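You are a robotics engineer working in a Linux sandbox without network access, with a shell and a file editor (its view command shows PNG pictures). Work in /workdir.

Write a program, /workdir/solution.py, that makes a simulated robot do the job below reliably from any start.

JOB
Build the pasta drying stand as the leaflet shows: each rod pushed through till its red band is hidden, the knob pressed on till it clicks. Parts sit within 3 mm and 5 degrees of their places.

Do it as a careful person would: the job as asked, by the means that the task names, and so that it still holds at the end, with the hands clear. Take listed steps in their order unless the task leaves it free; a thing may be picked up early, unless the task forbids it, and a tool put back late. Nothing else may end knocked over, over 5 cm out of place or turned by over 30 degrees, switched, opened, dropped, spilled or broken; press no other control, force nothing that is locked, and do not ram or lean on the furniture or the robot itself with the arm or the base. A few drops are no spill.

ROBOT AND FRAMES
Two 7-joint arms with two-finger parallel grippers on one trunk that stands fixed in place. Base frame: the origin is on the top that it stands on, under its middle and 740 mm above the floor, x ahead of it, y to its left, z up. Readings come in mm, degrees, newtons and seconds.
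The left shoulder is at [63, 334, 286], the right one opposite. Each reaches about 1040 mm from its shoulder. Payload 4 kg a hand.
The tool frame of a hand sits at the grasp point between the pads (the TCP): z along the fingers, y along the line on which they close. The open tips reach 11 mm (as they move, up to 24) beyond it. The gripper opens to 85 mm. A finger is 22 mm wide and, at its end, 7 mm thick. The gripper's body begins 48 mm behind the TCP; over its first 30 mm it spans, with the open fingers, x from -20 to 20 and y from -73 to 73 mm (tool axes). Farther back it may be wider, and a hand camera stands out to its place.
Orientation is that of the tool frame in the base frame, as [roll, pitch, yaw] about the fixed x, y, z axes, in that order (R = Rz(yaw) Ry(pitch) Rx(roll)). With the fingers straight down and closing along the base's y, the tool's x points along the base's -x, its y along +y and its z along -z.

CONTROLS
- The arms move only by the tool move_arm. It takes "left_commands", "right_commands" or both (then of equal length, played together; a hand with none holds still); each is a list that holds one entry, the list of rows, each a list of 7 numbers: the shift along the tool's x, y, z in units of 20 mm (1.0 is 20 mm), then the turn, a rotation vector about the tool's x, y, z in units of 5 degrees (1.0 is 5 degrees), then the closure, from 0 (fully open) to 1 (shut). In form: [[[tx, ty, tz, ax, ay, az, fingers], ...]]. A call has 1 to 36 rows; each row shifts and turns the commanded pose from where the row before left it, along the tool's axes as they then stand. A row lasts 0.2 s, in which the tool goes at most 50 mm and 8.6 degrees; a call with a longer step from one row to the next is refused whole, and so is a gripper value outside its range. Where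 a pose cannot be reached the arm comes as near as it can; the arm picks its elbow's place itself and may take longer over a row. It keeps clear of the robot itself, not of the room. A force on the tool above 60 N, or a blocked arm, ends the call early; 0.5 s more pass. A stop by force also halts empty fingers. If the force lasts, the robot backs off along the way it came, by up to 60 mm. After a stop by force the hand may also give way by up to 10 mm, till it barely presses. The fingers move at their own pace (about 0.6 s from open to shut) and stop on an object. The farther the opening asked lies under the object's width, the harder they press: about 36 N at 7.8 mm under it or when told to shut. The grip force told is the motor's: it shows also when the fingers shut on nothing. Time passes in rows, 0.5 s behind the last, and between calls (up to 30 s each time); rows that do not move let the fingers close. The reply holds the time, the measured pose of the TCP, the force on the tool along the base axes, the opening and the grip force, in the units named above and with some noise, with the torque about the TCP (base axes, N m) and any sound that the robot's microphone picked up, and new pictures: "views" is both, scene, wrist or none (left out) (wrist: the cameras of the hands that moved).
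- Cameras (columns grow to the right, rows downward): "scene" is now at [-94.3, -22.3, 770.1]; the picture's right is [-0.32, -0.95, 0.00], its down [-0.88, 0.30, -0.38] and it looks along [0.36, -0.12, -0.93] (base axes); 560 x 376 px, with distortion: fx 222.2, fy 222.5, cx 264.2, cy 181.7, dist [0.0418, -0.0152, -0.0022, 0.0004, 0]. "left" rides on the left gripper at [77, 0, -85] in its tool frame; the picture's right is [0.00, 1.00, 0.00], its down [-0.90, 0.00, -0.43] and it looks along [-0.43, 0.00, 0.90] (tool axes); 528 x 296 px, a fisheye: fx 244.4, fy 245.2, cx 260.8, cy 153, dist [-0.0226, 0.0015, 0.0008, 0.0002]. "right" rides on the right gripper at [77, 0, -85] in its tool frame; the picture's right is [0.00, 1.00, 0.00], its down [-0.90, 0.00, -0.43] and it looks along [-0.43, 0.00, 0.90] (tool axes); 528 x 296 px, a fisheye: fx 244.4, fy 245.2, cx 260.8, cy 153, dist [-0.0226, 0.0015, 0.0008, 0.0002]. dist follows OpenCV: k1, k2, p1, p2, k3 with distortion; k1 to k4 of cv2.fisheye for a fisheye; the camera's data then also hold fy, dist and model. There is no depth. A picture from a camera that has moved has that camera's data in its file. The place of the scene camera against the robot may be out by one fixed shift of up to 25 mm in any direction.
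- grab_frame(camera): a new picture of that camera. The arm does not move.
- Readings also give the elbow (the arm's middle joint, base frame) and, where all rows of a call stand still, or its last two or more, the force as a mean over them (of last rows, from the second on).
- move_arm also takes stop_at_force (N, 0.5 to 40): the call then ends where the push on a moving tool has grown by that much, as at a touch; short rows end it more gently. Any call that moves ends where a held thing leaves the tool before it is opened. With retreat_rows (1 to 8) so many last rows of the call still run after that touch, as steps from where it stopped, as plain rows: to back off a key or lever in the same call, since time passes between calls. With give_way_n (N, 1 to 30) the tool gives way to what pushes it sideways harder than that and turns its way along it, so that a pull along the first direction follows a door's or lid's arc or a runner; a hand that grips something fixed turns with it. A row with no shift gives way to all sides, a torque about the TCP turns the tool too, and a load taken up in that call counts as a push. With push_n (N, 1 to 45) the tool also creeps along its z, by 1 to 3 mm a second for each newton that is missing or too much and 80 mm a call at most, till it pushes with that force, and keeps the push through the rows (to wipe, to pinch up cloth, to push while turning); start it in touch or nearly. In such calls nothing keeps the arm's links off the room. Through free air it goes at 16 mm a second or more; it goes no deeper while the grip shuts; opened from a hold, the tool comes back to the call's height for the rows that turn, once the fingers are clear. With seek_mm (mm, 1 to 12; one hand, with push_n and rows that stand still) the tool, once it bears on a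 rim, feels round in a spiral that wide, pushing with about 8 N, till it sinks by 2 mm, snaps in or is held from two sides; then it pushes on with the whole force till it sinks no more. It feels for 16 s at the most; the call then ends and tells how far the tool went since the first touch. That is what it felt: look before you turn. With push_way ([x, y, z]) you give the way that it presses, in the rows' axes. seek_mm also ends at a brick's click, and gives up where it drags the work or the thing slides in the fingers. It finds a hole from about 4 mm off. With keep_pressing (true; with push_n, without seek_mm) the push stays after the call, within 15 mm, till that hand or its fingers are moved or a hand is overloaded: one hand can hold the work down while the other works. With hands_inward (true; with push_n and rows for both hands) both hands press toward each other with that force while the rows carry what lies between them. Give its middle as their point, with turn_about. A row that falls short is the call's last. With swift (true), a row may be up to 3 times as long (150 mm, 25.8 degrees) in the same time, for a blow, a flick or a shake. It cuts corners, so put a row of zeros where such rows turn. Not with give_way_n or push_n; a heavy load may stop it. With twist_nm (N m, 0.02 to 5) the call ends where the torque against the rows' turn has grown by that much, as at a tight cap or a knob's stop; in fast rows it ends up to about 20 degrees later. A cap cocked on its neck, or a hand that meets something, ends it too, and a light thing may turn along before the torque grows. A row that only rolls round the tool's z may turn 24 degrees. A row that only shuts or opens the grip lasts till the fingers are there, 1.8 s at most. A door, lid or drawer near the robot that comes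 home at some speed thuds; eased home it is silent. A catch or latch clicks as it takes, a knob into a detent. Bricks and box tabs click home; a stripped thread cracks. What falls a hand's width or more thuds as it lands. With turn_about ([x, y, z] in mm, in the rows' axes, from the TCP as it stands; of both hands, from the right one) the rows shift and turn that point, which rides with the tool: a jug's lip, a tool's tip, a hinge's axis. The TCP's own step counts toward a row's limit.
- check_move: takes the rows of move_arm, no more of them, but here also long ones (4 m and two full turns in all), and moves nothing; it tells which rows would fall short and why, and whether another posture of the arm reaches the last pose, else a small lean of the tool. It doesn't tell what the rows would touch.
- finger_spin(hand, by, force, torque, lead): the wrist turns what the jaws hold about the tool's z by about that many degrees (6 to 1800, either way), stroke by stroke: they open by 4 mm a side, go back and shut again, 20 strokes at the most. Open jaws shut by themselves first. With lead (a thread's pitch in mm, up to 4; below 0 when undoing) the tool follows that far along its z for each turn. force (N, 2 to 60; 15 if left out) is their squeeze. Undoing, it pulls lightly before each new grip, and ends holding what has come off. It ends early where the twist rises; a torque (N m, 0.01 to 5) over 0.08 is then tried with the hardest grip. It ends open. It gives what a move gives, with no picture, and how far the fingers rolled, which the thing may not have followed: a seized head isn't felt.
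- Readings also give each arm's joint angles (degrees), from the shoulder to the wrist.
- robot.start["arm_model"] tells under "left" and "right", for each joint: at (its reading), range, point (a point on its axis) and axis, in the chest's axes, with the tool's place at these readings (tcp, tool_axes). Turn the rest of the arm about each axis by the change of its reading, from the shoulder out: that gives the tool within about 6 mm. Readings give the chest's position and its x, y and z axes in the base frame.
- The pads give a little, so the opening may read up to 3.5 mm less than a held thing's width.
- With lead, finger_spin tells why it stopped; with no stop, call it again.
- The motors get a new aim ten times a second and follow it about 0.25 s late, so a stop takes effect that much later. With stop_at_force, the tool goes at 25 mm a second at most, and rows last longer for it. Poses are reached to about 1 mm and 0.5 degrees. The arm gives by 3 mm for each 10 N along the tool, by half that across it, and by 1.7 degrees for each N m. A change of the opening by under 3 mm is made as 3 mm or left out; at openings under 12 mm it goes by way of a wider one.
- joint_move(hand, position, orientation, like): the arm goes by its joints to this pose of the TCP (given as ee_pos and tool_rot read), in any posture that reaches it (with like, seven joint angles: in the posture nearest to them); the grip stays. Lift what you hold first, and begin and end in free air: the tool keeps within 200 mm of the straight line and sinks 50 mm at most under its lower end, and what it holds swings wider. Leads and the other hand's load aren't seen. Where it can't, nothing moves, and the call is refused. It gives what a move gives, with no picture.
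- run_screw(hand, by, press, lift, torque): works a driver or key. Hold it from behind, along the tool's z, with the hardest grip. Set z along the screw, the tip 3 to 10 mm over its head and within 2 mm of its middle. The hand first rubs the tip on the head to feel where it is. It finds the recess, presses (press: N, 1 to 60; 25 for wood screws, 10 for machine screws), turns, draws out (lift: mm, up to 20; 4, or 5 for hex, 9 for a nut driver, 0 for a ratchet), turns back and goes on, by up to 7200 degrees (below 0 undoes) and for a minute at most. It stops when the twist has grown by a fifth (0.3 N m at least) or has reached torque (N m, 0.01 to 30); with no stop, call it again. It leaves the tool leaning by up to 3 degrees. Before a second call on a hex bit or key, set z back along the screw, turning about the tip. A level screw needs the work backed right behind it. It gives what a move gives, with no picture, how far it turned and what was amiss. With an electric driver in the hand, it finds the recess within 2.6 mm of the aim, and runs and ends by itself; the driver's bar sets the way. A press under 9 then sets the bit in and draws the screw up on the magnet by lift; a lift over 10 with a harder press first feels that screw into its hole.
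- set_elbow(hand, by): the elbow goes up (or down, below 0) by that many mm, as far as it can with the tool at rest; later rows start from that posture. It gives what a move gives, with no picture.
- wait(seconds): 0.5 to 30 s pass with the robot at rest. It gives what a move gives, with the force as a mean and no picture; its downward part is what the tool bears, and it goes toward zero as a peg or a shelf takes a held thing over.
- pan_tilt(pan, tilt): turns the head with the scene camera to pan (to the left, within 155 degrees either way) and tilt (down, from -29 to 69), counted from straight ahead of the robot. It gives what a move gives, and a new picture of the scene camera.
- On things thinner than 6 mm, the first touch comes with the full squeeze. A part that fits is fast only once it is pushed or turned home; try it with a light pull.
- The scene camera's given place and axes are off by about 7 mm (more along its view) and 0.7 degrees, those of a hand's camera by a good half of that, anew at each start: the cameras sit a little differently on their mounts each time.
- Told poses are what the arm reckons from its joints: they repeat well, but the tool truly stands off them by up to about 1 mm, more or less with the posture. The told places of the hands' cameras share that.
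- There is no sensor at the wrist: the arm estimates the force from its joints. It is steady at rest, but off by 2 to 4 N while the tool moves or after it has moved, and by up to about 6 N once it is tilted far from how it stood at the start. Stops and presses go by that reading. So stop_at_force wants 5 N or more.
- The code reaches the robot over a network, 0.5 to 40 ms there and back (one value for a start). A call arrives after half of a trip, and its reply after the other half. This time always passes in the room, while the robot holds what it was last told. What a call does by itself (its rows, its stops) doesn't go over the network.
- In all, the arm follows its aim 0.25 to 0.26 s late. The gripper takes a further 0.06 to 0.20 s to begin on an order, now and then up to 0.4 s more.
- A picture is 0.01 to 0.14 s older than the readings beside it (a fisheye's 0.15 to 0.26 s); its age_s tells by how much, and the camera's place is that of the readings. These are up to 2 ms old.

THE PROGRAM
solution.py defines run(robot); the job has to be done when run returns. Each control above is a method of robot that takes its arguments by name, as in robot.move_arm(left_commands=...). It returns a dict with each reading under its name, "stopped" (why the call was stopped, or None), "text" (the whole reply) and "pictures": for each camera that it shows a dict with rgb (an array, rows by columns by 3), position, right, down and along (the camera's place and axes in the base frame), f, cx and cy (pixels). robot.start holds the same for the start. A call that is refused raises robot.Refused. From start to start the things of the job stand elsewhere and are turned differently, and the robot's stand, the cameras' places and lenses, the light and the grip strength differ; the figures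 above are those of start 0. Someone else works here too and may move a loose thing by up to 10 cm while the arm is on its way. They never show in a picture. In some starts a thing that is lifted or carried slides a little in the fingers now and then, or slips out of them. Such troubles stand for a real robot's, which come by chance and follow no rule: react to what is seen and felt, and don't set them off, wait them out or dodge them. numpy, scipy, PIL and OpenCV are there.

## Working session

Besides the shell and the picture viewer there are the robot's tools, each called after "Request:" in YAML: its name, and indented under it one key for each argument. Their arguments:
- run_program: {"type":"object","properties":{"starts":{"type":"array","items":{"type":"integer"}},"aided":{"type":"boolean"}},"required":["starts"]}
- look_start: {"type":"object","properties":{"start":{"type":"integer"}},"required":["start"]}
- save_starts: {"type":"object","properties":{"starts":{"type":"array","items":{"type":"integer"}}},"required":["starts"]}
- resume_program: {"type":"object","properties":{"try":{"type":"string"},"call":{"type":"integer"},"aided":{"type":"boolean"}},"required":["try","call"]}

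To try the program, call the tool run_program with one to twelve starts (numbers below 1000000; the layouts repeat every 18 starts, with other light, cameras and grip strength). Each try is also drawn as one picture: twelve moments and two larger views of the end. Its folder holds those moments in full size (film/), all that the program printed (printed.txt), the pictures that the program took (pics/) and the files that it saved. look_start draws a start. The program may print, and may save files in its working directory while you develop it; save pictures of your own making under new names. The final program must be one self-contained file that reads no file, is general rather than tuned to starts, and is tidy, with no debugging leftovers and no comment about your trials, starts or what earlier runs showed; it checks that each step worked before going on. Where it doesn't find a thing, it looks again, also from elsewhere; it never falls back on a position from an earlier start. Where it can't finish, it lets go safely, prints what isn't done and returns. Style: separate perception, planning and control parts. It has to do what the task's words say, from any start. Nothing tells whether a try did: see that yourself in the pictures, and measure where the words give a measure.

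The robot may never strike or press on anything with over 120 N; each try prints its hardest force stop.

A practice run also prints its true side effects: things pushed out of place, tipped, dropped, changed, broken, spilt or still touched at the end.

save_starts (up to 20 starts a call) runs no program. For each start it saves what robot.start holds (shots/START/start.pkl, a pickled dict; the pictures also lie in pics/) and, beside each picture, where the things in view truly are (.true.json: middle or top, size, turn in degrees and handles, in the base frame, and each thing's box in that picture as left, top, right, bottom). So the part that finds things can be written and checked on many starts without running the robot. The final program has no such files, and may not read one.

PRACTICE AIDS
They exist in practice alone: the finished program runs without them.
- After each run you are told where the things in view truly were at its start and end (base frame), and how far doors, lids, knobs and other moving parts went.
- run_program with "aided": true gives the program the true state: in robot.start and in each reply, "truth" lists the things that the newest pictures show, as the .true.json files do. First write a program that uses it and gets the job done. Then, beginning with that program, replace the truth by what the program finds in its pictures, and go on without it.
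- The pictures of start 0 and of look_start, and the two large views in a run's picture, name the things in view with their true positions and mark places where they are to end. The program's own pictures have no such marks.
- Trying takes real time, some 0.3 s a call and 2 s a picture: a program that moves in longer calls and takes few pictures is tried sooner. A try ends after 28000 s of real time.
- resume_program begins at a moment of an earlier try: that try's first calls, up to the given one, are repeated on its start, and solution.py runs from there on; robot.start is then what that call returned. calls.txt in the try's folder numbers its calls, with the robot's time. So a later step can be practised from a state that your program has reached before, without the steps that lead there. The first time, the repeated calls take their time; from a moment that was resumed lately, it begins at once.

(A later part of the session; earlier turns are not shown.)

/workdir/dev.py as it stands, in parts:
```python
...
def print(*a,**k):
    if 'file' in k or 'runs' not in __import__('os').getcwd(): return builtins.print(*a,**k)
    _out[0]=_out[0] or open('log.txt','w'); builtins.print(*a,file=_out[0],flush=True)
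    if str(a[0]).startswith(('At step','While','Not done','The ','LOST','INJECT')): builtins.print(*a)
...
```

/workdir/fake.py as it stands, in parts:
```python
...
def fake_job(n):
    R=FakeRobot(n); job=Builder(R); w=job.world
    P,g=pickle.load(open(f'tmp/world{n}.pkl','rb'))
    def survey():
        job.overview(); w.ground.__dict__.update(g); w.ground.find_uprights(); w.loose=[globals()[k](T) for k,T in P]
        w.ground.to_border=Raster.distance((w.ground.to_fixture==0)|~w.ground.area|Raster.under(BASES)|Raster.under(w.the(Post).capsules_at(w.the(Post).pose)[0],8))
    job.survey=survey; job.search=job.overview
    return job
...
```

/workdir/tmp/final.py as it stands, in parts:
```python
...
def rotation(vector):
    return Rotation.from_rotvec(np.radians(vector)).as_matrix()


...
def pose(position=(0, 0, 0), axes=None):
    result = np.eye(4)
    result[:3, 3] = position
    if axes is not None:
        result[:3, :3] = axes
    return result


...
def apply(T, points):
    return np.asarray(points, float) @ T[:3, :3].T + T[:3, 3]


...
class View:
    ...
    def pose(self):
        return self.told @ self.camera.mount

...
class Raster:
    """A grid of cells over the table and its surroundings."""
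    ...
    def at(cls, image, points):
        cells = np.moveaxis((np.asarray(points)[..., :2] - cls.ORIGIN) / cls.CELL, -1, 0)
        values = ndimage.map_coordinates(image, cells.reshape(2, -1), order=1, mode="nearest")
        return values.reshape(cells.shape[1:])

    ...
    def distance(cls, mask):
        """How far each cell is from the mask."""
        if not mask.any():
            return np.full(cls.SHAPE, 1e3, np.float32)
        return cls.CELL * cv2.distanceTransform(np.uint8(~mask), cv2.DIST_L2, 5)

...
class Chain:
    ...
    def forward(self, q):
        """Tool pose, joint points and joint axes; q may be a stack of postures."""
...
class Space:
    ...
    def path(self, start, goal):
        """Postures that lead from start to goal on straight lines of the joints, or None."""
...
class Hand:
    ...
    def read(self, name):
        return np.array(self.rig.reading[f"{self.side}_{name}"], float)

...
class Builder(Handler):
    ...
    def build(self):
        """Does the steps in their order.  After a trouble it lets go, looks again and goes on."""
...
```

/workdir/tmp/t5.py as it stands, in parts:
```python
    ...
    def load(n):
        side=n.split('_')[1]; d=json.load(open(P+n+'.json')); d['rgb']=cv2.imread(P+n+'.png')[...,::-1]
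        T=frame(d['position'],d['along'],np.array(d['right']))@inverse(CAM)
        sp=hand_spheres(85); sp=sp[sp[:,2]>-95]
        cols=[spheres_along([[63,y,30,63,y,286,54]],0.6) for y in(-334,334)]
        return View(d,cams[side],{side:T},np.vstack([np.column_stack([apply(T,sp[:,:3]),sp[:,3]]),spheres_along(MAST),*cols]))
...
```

View /workdir/runs/055_start252/film.png

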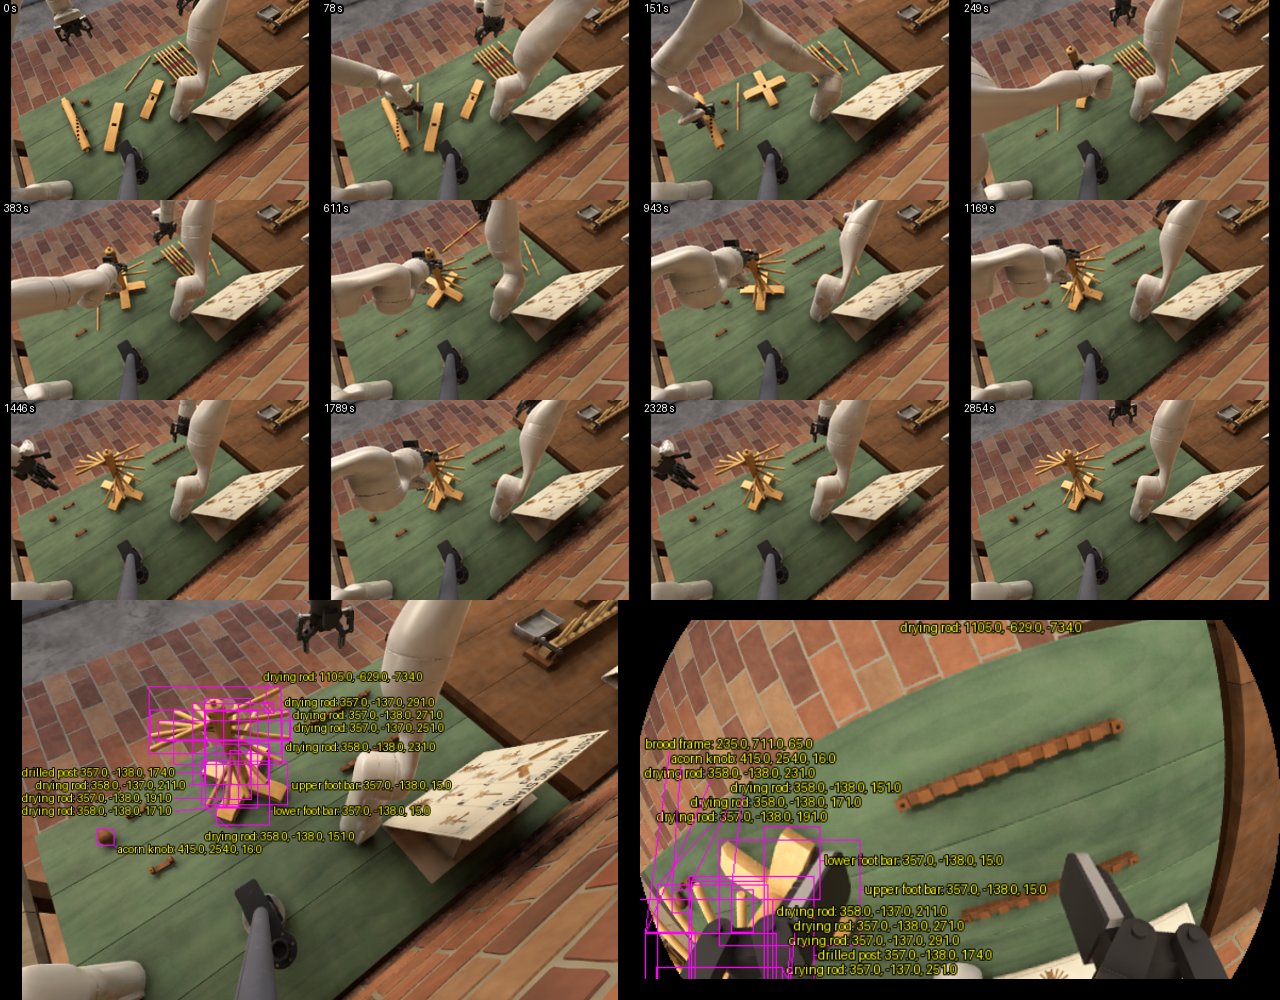

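```bash
cd /workdir && cat > tmp/pl.py <<'E'
import glob,os,sys,json
run=sys.argv[1]; a,b=map(float,sys.argv[2:4])
calls=[l.split() for l in open(f'runs/{run}/calls.txt')]
g=[c for c in calls if c[-1]=='grab_frame']
pics=sorted((os.path.basename(f)[:-4] for f in glob.glob(f'runs/{run}/pics/*.png') if not os.path.basename(f).startswith('000')),key=lambda n:int(n.split('_')[0]))
for c,p in zip(g,pics):
    if a<float(c[1])<b: print(f'{p}@{c[0]}/{float(c[1]):.0f}s',[round(x) for x in json.load(open(f'runs/{run}/pics/{p}.json'))['position']],end='; ')
E
python3 tmp/pl.py 055_start252 720 830; echo; awk '$2>725 && $2<812' runs/055_start252/calls.txt | awk '{printf "%s %s %s; ",$1,$2,substr($4,1,5)}'; echo; cat fake.py | head -90; grep -H LOST runs/0[2-5]*/log.txt | grep -v 033_ | grep -v 054_ | sed 's/runs.//; s/.log.txt//' | head -30
```

```text
472_left@426/727s [263, -83, 316]; 474_right@428/731s [122, -600, 207]; 480_right@434/739s [125, -598, 182]; 482_right@436/743s [465, -546, 417]; 483_left@437/744s [263, -82, 316]; 485_left@439/745s [263, -82, 316]; 487_left@441/747s [263, -82, 316]; 492_right@445/754s [432, -427, 370]; 493_left@446/754s [263, -82, 316]; 495_left@448/759s [263, -82, 316]; 498_left@451/762s [263, -82, 316]; 501_left@454/765s [263, -82, 316]; 505_left@458/771s [204, -112, 362]; 515_left@468/786s [261, -81, 328]; 517_right@470/790s [535, -593, 215]; 524_right@476/798s [535, -592, 191]; 530_left@482/811s [268, 131, 451]; 532_left@484/815s [299, 291, 382]; 534_left@486/818s [400, 231, 360]; 536_right@488/823s [271, -570, 449]; 
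425 726.6 move_; 426 726.7 grab_; 427 731.2 move_; 428 731.3 grab_; 429 733.1 move_; 430 734.8 move_; 431 736.4 move_; 432 737.3 move_; 433 738.8 move_; 434 738.9 grab_; 435 743.2 move_; 436 743.2 grab_; 437 743.5 grab_; 438 745.4 move_; 439 745.4 grab_; 440 746.9 move_; 441 746.9 grab_; 442 747.8 move_; 443 750.3 move_; 444 754.1 move_; 445 754.1 grab_; 446 754.2 grab_; 447 759.3 move_; 448 759.3 grab_; 449 760.7 move_; 450 761.8 move_; 451 761.9 grab_; 452 763.3 move_; 453 765.0 move_; 454 765.0 grab_; 455 766.4 move_; 456 768.0 move_; 457 770.8 move_; 458 770.9 grab_; 459 771.9 move_; 460 773.4 move_; 461 774.4 move_; 462 775.6 move_; 463 776.8 move_; 464 778.1 move_; 465 778.8 move_; 466 780.1 move_; 467 786.4 move_; 468 786.4 grab_; 469 789.9 move_; 470 789.9 grab_; 471 791.5 move_; 472 793.2 move_; 473 795.0 move_; 474 795.9 move_; 475 797.5 move_; 476 797.5 grab_; 477 801.7 move_; 478 802.8 move_; 479 804.2 move_; 480 805.7 move_; 481 811.1 move_; 482 811.1 grab_; 
# kinematic stand-in for the robot: tests planning and control flow, with perfect perception
src=open('/workdir/dev.py').read(); exec(src)
VERB=False
class Refused(Exception): pass
class FakeRobot:
    Refused=Refused
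    def __init__(s,n):
        s.start=pickle.load(open(f'shots/{n}/start.pkl','rb')); s.r={k:v for k,v in s.start.items() if k!='pictures'}
        s.ch={k:Chain(s.start,k) for k in ('left','right')}; s.q={k:np.array(s.start[k+'_joint angles'],float) for k in s.ch}
        s.T={k:s.ch[k].forward(s.q[k])[0] for k in s.ch}; s.w={k:85. for k in s.ch}; s.t=0; s.calls=0; s.pics=0; s.swings=0; s.job=None; s.low=[]
        s.start=s.reply()
    def reply(s,stopped=None):
        r=dict(s.r); s.calls+=1
        for k in s.ch:
            r[k+'_ee_pos']=s.T[k][:3,3]; r[k+'_tool_rot']=roll_pitch_yaw(s.T[k][:3,:3]); r[k+'_joint angles']=s.q[k]; r[k+'_gripper_width']=s.w[k]
        r['stopped']=stopped; r['text']=''; r['time']=round(s.t,1); return r
    def move_arm(s,**k):
        side='left' if 'left_commands' in k else 'right'; stopped=None
        for row in k[side+'_commands'][0]:
            assert np.linalg.norm(row[:3])<=2.5 and np.linalg.norm(row[3:6])<=1.72,row
            T=s.T[side]@pose(np.array(row[:3])*20,rotation(np.array(row[3:6])*5)); q=s.ch[side].follow(s.q[side],T)
            if q is None or s.ch[side].room(q)<0: stopped='short'; break
            s.T[side],s.q[side]=T,q; s.t+=0.2; s.w[side]=85*(1-row[6])
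        s.t+=0.5; r=s.reply(stopped)
        if k.get('stop_at_force',0)>20: r['text']='heard: snap'
        return r
    def joint_move(s,hand,position,orientation,like):
        T=pose(position,Rotation.from_euler('xyz',orientation,degrees=True).as_matrix()); q=s.ch[hand].follow(np.array(like),T)
        s.t+=np.abs(q-s.q[hand]).max()/20+0.5; s.T[hand],s.q[hand]=T,q; s.swings+=1; return s.reply()
class FakeFit:
    def __init__(s,slack,views,*a,**k): s.parts=list(slack); s.support={p:np.full((5,2),20.) for p in slack}
    def share(s,*a): return 0.9
def fake_picture(h):
    h.rig.robot.pics+=1; return types.SimpleNamespace(eye=(h.pose@CAMERA)[:3,3],tools={x.side:x.pose for x in h.rig.hands},camera=h.camera)
Fit=FakeFit; Hand.picture=fake_picture; Hand.holds=lambda s,p: True
lengthwise_shift=lambda *a:0.0; try_pivots=lambda *a:None; band_showing=lambda *a:None; best_views=lambda v,*a:v
def _sq(s,p): s.set_opening(p.width,4)
Hand.squeeze=_sq
debug_step=lambda j:None
def debug_trouble(j):
    if VERB: traceback.print_exc()
_debug=debug
def debug(*a):
    if VERB or a[0] in ('site','aside') or a[0]=='take' and (a[1]!='rod' or a[4]>8): _debug('  ',*a)
def fake_job(n):
    R=FakeRobot(n); job=Builder(R); w=job.world
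    P,g=pickle.load(open(f'tmp/world{n}.pkl','rb'))
    def survey():
        job.overview(); w.ground.__dict__.update(g); w.ground.find_uprights(); w.loose=[globals()[k](T) for k,T in P]
        w.ground.to_border=Raster.distance((w.ground.to_fixture==0)|~w.ground.area|Raster.under(BASES)|Raster.under(w.the(Post).capsules_at(w.the(Post).pose)[0],8))
    job.survey=survey; job.search=job.overview
    return job
if __name__=='__main__':
  VERB='-v' in sys.argv
  for n in [int(a) for a in sys.argv[1:] if a!='-v']:
    job=fake_job(n); t0=time.time(); print('LAYOUT',n); job.build(); job.finish(); R=job.rig.robot
    print('  time',round(R.t),'calls',R.calls,'pics',R.pics,'swings',R.swings,'cpu',round(time.time()-t0))
032_start137:LOST rod [ 351.5 -602.    97.1]
037_start147:LOST rod [ 457.9 -437.6  210.7]
039_start178:LOST knob [ 363.2 -232.    87.4]
039_start178:LOST rod [ 342.9 -600.5   96.8]
050_start181:LOST rod [ 403.2 -348.1   98. ]
050_start181:LOST rod [ 471.9 -303.7  330.7]
051_start190:LOST rod [  24.2 -147.1   91.5]
051_start190:LOST rod [ 352.4 -510.3   98.8]
051_start196:LOST lower foot bar [351.5 -61.5 148.9]
```

```bash
cd /workdir && cat > tmp/t7.py <<'E'
__name__='x'
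exec(open('/workdir/fake.py').read())
def debug(*a): pass
_print=print
def print(*a): 
    if str(a[0]).startswith(('At step','Not done')): _print(*a)
import sys
SHOW='-s' in sys.argv
tot=[]
for n in [int(a) for a in sys.argv[1:] if a!='-s']:
    job=fake_job(n); R=job.rig.robot; rec=[]
    def note(side,T):
        h=getattr(job,side)
        if h.part: rec.append((len(job.world.built),h.part.name[0],*apply(T,h.part.centre)))
    _ma=R.move_arm; _jm=R.joint_move
    def move_arm(**k):
        side='left' if 'left_commands' in k else 'right'; T=R.T[side]
        for row in k[side+'_commands'][0]:
            T=T@pose(np.array(row[:3])*20,rotation(np.array(row[3:6])*5))
            if np.linalg.norm(row[:3])>0.7 or np.linalg.norm(row[3:6])>0.7: note(side,T)
        return _ma(**k)
    def joint_move(hand,**k):
        q0=R.q[hand]; r=_jm(hand,**k)
        for q in np.linspace(q0,R.q[hand],2+int(np.abs(q0-R.q[hand]).max()/6)): note(hand,R.ch[hand].forward(q)[0])
        return r
    R.move_arm,R.joint_move=move_arm,joint_move
    job.build(); g=job.world.ground
    inside=Raster.distance(~g.top)-Raster.distance(g.top)
    P=np.array([r[2:] for r in rec]); d=Raster.at(inside,P); st=np.array([r[0] for r in rec]); kinds=np.array([r[1] for r in rec])
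    T=Raster.places[g.top]
    _print(n,'table x<',T[:,0].max(),'y',T[:,1].min(),T[:,1].max(),'site',job.world.site[:2],'rows',len(d),'out',(d<0).sum(),'<60',(d<60).sum(),'zmax',P[:,2].max().round(),'t',round(R.t),
        ' '.join(f'{k}{s}:{d[(st==s)&(kinds==k)].min():.0f}' for s,k in dict.fromkeys(zip(st,kinds)) if d[(st==s)&(kinds==k)].min()<60),flush=True) if 1 else 0
    tot.append((len(d),(d<0).sum(),(d<60).sum(),(d<100).sum()))
_print(np.sum(tot,0))
E
sed -i 's/,flush=True) if 1 else 0/)/' tmp/t7.py; export OMP_NUM_THREADS=1; (python3 tmp/t7.py 0 1 2 3 4 5 6 7 8 > tmp/a.txt 2>&1 &); python3 tmp/t7.py 9 10 11 12 13 14 15 16 17 > tmp/b.txt 2>&1; while pgrep -f t7.py >/dev/null; do sleep 2; done; cat tmp/a.txt tmp/b.txt
```

```text
0 table x< 531.0 y -876.0 417.0 site [ 366. -165.] rows 296 out 23 <60 35 zmax 458.0 t 732 p2:-126 r3:-6
1 table x< 483.0 y -633.0 663.0 site [240.   6.] rows 348 out 19 <60 34 zmax 420.0 t 726 u1:-160 k12:23
2 table x< 531.0 y -873.0 417.0 site [309. -96.] rows 264 out 7 <60 18 zmax 463.0 t 671 k0:33 k12:-26
3 table x< 531.0 y -879.0 417.0 site [243. -81.] rows 258 out 7 <60 13 zmax 481.0 t 658 k12:-48
4 table x< 435.0 y -876.0 417.0 site [282. -90.] rows 333 out 28 <60 100 zmax 624.0 t 710 r0:-17 p2:-225 r3:41 r4:53 r5:41 r6:41 r7:41 r8:36 r9:37 r10:24 r11:21
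5 table x< 483.0 y -777.0 516.0 site [306. -18.] rows 246 out 17 <60 51 zmax 579.0 t 690 r4:51 r5:51 r8:45 r9:44 r10:51 r11:42 k12:-110
6 table x< 435.0 y -825.0 468.0 site [282. -90.] rows 287 out 13 <60 60 zmax 443.0 t 687 r3:50 r4:41 r5:41 r6:41 r7:41 r8:36 r9:35 r10:35 r11:41 k12:-60
7 table x< 435.0 y -876.0 417.0 site [ 279. -120.] rows 299 out 31 <60 98 zmax 463.0 t 685 l0:-24 r3:58 r4:33 r5:49 r8:48 r9:47 r10:47 r11:46 k12:-89
8 table x< 480.0 y -876.0 414.0 site [ 330. -201.] rows 263 out 0 <60 8 zmax 442.0 t 698 k12:6
[2594  145  417  675]
9 table x< 483.0 y -630.0 663.0 site [294. -21.] rows 308 out 45 <60 78 zmax 528.0 t 709 p2:-164 r3:57 r4:57 r5:57 r6:57 r8:57 r9:57 r10:-80 r11:50 k12:-31
10 table x< 435.0 y -873.0 417.0 site [279. -90.] rows 355 out 56 <60 118 zmax 463.0 t 761 k0:51 r0:-108 r3:-193 r4:43 r5:43 r6:43 r7:55 r8:43 r9:38 r10:38 r11:32 k12:-97
11 table x< 435.0 y -876.0 420.0 site [282. -99.] rows 270 out 14 <60 91 zmax 465.0 t 659 r3:45 r4:25 r5:41 r6:45 r7:45 r8:40 r9:39 r10:29 r11:25 k12:-22
12 table x< 432.0 y -873.0 417.0 site [279. -84.] rows 254 out 18 <60 80 zmax 463.0 t 701 r3:38 r4:18 r5:49 r6:38 r7:38 r8:33 r9:32 r10:32 r11:29 k12:-202
13 table x< 480.0 y -627.0 663.0 site [294.  18.] rows 279 out 15 <60 43 zmax 480.0 t 649 r3:48 r6:48 r7:48 r9:59 r10:48 r11:42 k12:-33
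14 table x< 435.0 y -876.0 417.0 site [ 282. -192.] rows 333 out 23 <60 32 zmax 634.0 t 727 r3:-111 k12:-67
15 table x< 480.0 y -825.0 468.0 site [ 312. -159.] rows 289 out 5 <60 10 zmax 417.0 t 708 k12:-23
16 table x< 435.0 y -879.0 414.0 site [ 279. -102.] rows 303 out 20 <60 85 zmax 480.0 t 709 r3:-24 r4:25 r5:41 r6:45 r7:45 r8:45 r9:40 r10:39 r11:38 k12:-53
At step 13: the left arm has no free path to [  76. -191.  110.].
17 table x< 432.0 y -876.0 414.0 site [240. -24.] rows 299 out 0 <60 66 zmax 463.0 t 765 r3:44 r4:48 r5:16 r6:44 r7:44 r8:44 r9:31 r10:26 r11:5
[2690  196  603  905]
```

```bash
cd /workdir; md5sum solution.py tmp/final_v6.py; wc -l src/*.py; cat src/e_space.py
```

```text
ef75c226663b7491eb76be3f603e2017  solution.py
ef75c226663b7491eb76be3f603e2017  tmp/final_v6.py
   117 src/a_head.py
   238 src/b_parts.py
   101 src/c1_view.py
   261 src/c2_fit.py
   331 src/c3_find.py
   101 src/d_kin.py
   197 src/e_space.py
   523 src/f_plan.py
   207 src/g_hand.py
   781 src/h_job.py
  2857 total

# =============================================================================
# Planning: clearances and paths
# =============================================================================

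CAMERA = frame([77, 0, -85], [-0.43, 0, 0.903], Y)     # in the tool frame
OPEN = 85.0
MAST = [(-10, 0, 0, -10, 0, 40, 60), (-70, 0, 105, 45, 0, 105, 36),
        (-10, 0, 60, -160, 0, 700, 30), (-160, 0, 750, -120, 0, 760, 95)]


def finger_reach(opening):
    """How far the finger tips stand beyond the TCP."""
    return float(np.interp(opening, [0, 25, 38, 51, 70, 85], [24.3, 23.8, 22.6, 20.8, 16.4, 11]))


def hand_spheres(opening):
    """Rows of x, y, z, radius in the tool frame that cover a hand."""
    half, tip = opening / 2, finger_reach(opening)
    finger = [(x, half + 3.5, tip - back, 4) for x in (-7, 0, 7) for back in (4, 12)]
    finger += [(x, half + 7.5, tip - 18, 5.5) for x in (-4, 4)]
    finger += [(x, half + 8, tip - 26, 8) for x in (-4, 4)]
    finger += [(0, half + 12, tip - 44, 13), (0, 30 + 0.55 * half, -56, 19)]
    spheres = finger + [(x, -y, z, r) for x, y, z, r in finger]
    spheres += [(0, 0, -70, 24), (0, 22, -88, 30), (0, -22, -88, 30), (0, 0, -115, 42)]
    spheres += [(0, 0, z, 47) for z in (-160, -205, -255, -305)]
    spheres += [(84, y, -100, 22) for y in (-10, 10)] + [(55, 0, -120, 24)]
    return np.array(spheres, float)


def spheres_along(capsules, spacing=1.0):
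    """Rows of x, y, z, radius that fill these capsules."""
    rows = []
    for capsule in np.asarray(capsules, float).reshape(-1, 7):
        start, end, radius = capsule[:3], capsule[3:6], capsule[6]
        count = 1 + int(np.ceil(np.linalg.norm(end - start) / (spacing * radius + 8)))
        rows += [(*point, radius) for point in np.linspace(start, end, count)]
    return np.array(rows).reshape(-1, 4)


def limb_spheres(chain, postures):
    """Tool poses, and spheres that cover upper arm and forearm, for a stack of postures."""
    tools, points, _ = chain.forward(postures)
    shoulder, elbow, wrist = points[:, 1, None], points[:, 3, None], points[:, 5, None]
    share = np.linspace(0.2, 1, 6)[None, :, None]
    centres = np.concatenate([shoulder + share * (elbow - shoulder),
                              elbow + share * (wrist - elbow)], axis=1)
    return tools, centres, np.repeat([56.0, 48.0], 6)


def arm_spheres(chain, q, opening, behind=-np.inf):
    """Spheres that cover an arm, and its hand as far back along the tool as given."""
    hand = hand_spheres(opening)
    hand = hand[hand[:, 2] > behind]
    tools, centres, radii = limb_spheres(chain, q[None])
    return np.vstack([np.column_stack([apply(tools[0], hand[:, :3]), hand[:, 3]]),
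                      np.column_stack([centres[0], radii])])


def sphere_gap(some, others):
    return (np.linalg.norm(some[:, None, :3] - others[:, :3], axis=-1) - some[:, 3:] - others[:, 3]).min()


class Space:
    """What one arm has to keep clear of."""

    def __init__(self, chain, capsules, ground, opening, load=()):
        self.chain = chain
        self.capsules = np.array([*MAST, *capsules], float)
        self.column = np.array([[*chain.shoulder[:2], 0, *chain.shoulder, 56]])
        self.ground = ground
        self.carried = np.vstack([hand_spheres(opening), spheres_along(load)])

    def gaps(self, centres, radii, capsules):
        apart = segment_distances(centres, capsules[:, :3], capsules[:, 3:6]) - capsules[:, 6]
        return apart.min(-1) - radii

    def room_gaps(self, centres, radii):
        return np.minimum(self.gaps(centres, radii, self.capsules), self.ground.gaps(centres, radii))

    def carried_at(self, tools):
        tools = np.reshape(tools, (-1, 4, 4))
        return self.carried[:, :3] @ tools[:, :3, :3].transpose(0, 2, 1) + tools[:, None, :3, 3]

    def hand_gap(self, tools, table=True):
        """Clearance of the hand and its load at each tool pose."""
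        centres, radii = self.carried_at(tools), self.carried[:, 3]
        gaps = np.minimum(self.room_gaps(centres, radii), self.gaps(centres, radii, self.column))
        height = centres[..., 2] - radii
        return np.minimum(gaps, height if table else np.where(radii > 10, height, np.inf)).min(1)

    def limb_gap(self, postures):
        _, centres, radii = limb_spheres(self.chain, np.reshape(postures, (-1, 7)))
        return np.minimum(self.room_gaps(centres, radii), centres[..., 2] - radii).min(1)

    def gap(self, postures):
        postures = np.reshape(postures, (-1, 7))
        return np.minimum(self.hand_gap(self.chain.forward(postures)[0]), self.limb_gap(postures))

    def track(self, q, targets, agility=0.12):
        """The posture after straight moves through the targets, or None if the arm can't follow."""
        postures, here = [q], self.chain.forward(q)[0]
        for target in targets:
            far, turn = separation(here, target)
            steps = 1 + int(max(far / 40, turn / 10))
            for step in range(1, steps + 1):
                q = self.chain.follow(q, between(here, target, step / steps))
                if q is None or self.chain.room(q) < 1.5 or self.chain.agility(q) < agility:
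                    return None
                postures.append(q)
            here = target
        return q if self.limb_gap(postures).min() > 8 else None

    def can_follow(self, q, targets):
        return self.track(q, targets) is not None

    def posture_for(self, targets, near):
        """A posture at the first target, like the given one, that can go on through the others."""
        ranked = enumerate(itertools.islice(self.chain.postures(targets[0]), 7))
        ranked = sorted(ranked, key=lambda item: 10 * item[0] + joint_distance(item[1], near))
        return next((q for _, q in ranked if self.can_follow(q, targets[1:])), None)

    def path(self, start, goal):
        """Postures that lead from start to goal on straight lines of the joints, or None."""
        end_gaps = self.gap([start, goal])
        end_tools = self.chain.forward([start, goal])[0]

        def advance(a, b, margin):
            """How far the arm gets from a toward b: b itself if the way is free."""
            line = np.linspace(a, b, 2 + int(np.abs(a - b).max() / 2.5))
            tools = self.chain.forward(line)[0]
            needed = np.full(len(line), margin)
            for tool, gap in zip(end_tools, end_gaps):
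                away = np.linalg.norm(tools[:, :3, 3] - tool[:3, 3], axis=1)
                needed = np.minimum(needed, gap - 4 + 0.15 * away)
            free = self.gap(line) > needed
            return b if free.all() else line[max(free.argmin() - 2, 0)]

        for margin, tries in ((30.0, 60), (14.0, 240)) if end_gaps[1] > 4 else ():
            route = join_trees(start, goal, itertools.islice(self.stations(start, goal), tries),
                               functools.partial(advance, margin=margin))
            if route:
                return route
        return None

    def stations(self, start, goal):
        """Yields postures that a path may lead through: the likely ones first, then random ones."""
        yield goal
        for rise, outward, back in ((0, 0, 110), (110, 0, 0), (230, 0, 0), (60, 120, 0), (220, 120, 0)):
            for q in (start, goal):
                tool = self.chain.forward(q)[0]
                way = unit((tool[:3, 3] - self.chain.shoulder) * [1, 1, 0])
                q = self.chain.follow(q, shifted(tool, rise * Z + outward * way - back * tool[:3, 2]))
                if q is not None and self.chain.room(q) > 3:
                    yield q
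        chance = np.random.default_rng(0)
        while True:
            q = start + chance.random() * (goal - start) + chance.normal(0, [22, 18, 12, 28, 22, 22, 45])
            x, y, z = self.chain.forward(q)[0][:3, 3]
            if self.chain.room(q) > 3 and q[1] > -15 and 40 < x < 680 and abs(y) < 830 and 90 < z < 640:
                yield q


def joint_distance(a, b):
    return np.linalg.norm((a - b) * [1, 1, 0.7, 1, 0.5, 0.7, 0.5], axis=-1)


def join_trees(start, goal, stations, advance):
    """Grows a tree of routes from either end, toward one station after the other, till they meet."""
    trees = [[start]], [[goal]]
    for station in stations:
        branches = []
        for tree in trees:
            branch = min(tree, key=lambda branch: joint_distance(branch[-1], station))
            station = advance(branch[-1], aim := station)
            branches.append([*branch, station])
            tree.append(branches[-1])
        if station is aim:
            first, second = branches if branches[0][0] is start else branches[::-1]
            return straightened([*first, *second[-2::-1]], advance)
        trees = trees[::-1]
    return None


def straightened(route, advance):
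    """The route without the stations that can be left out."""
    if len(route) < 3:
        return route
    onward = next((i for i in range(len(route) - 1, 1, -1) if advance(route[0], route[i]) is route[i]), 1)
    return [route[0], *straightened(route[onward:], advance)]


def camera_pose(eye, target, side):
    """The tool pose whose camera looks from eye at target; side points to the picture's top."""
    along = unit(np.subtract(target, eye))
    return frame(eye, along, np.cross(along, side)) @ inverse(CAMERA)
```

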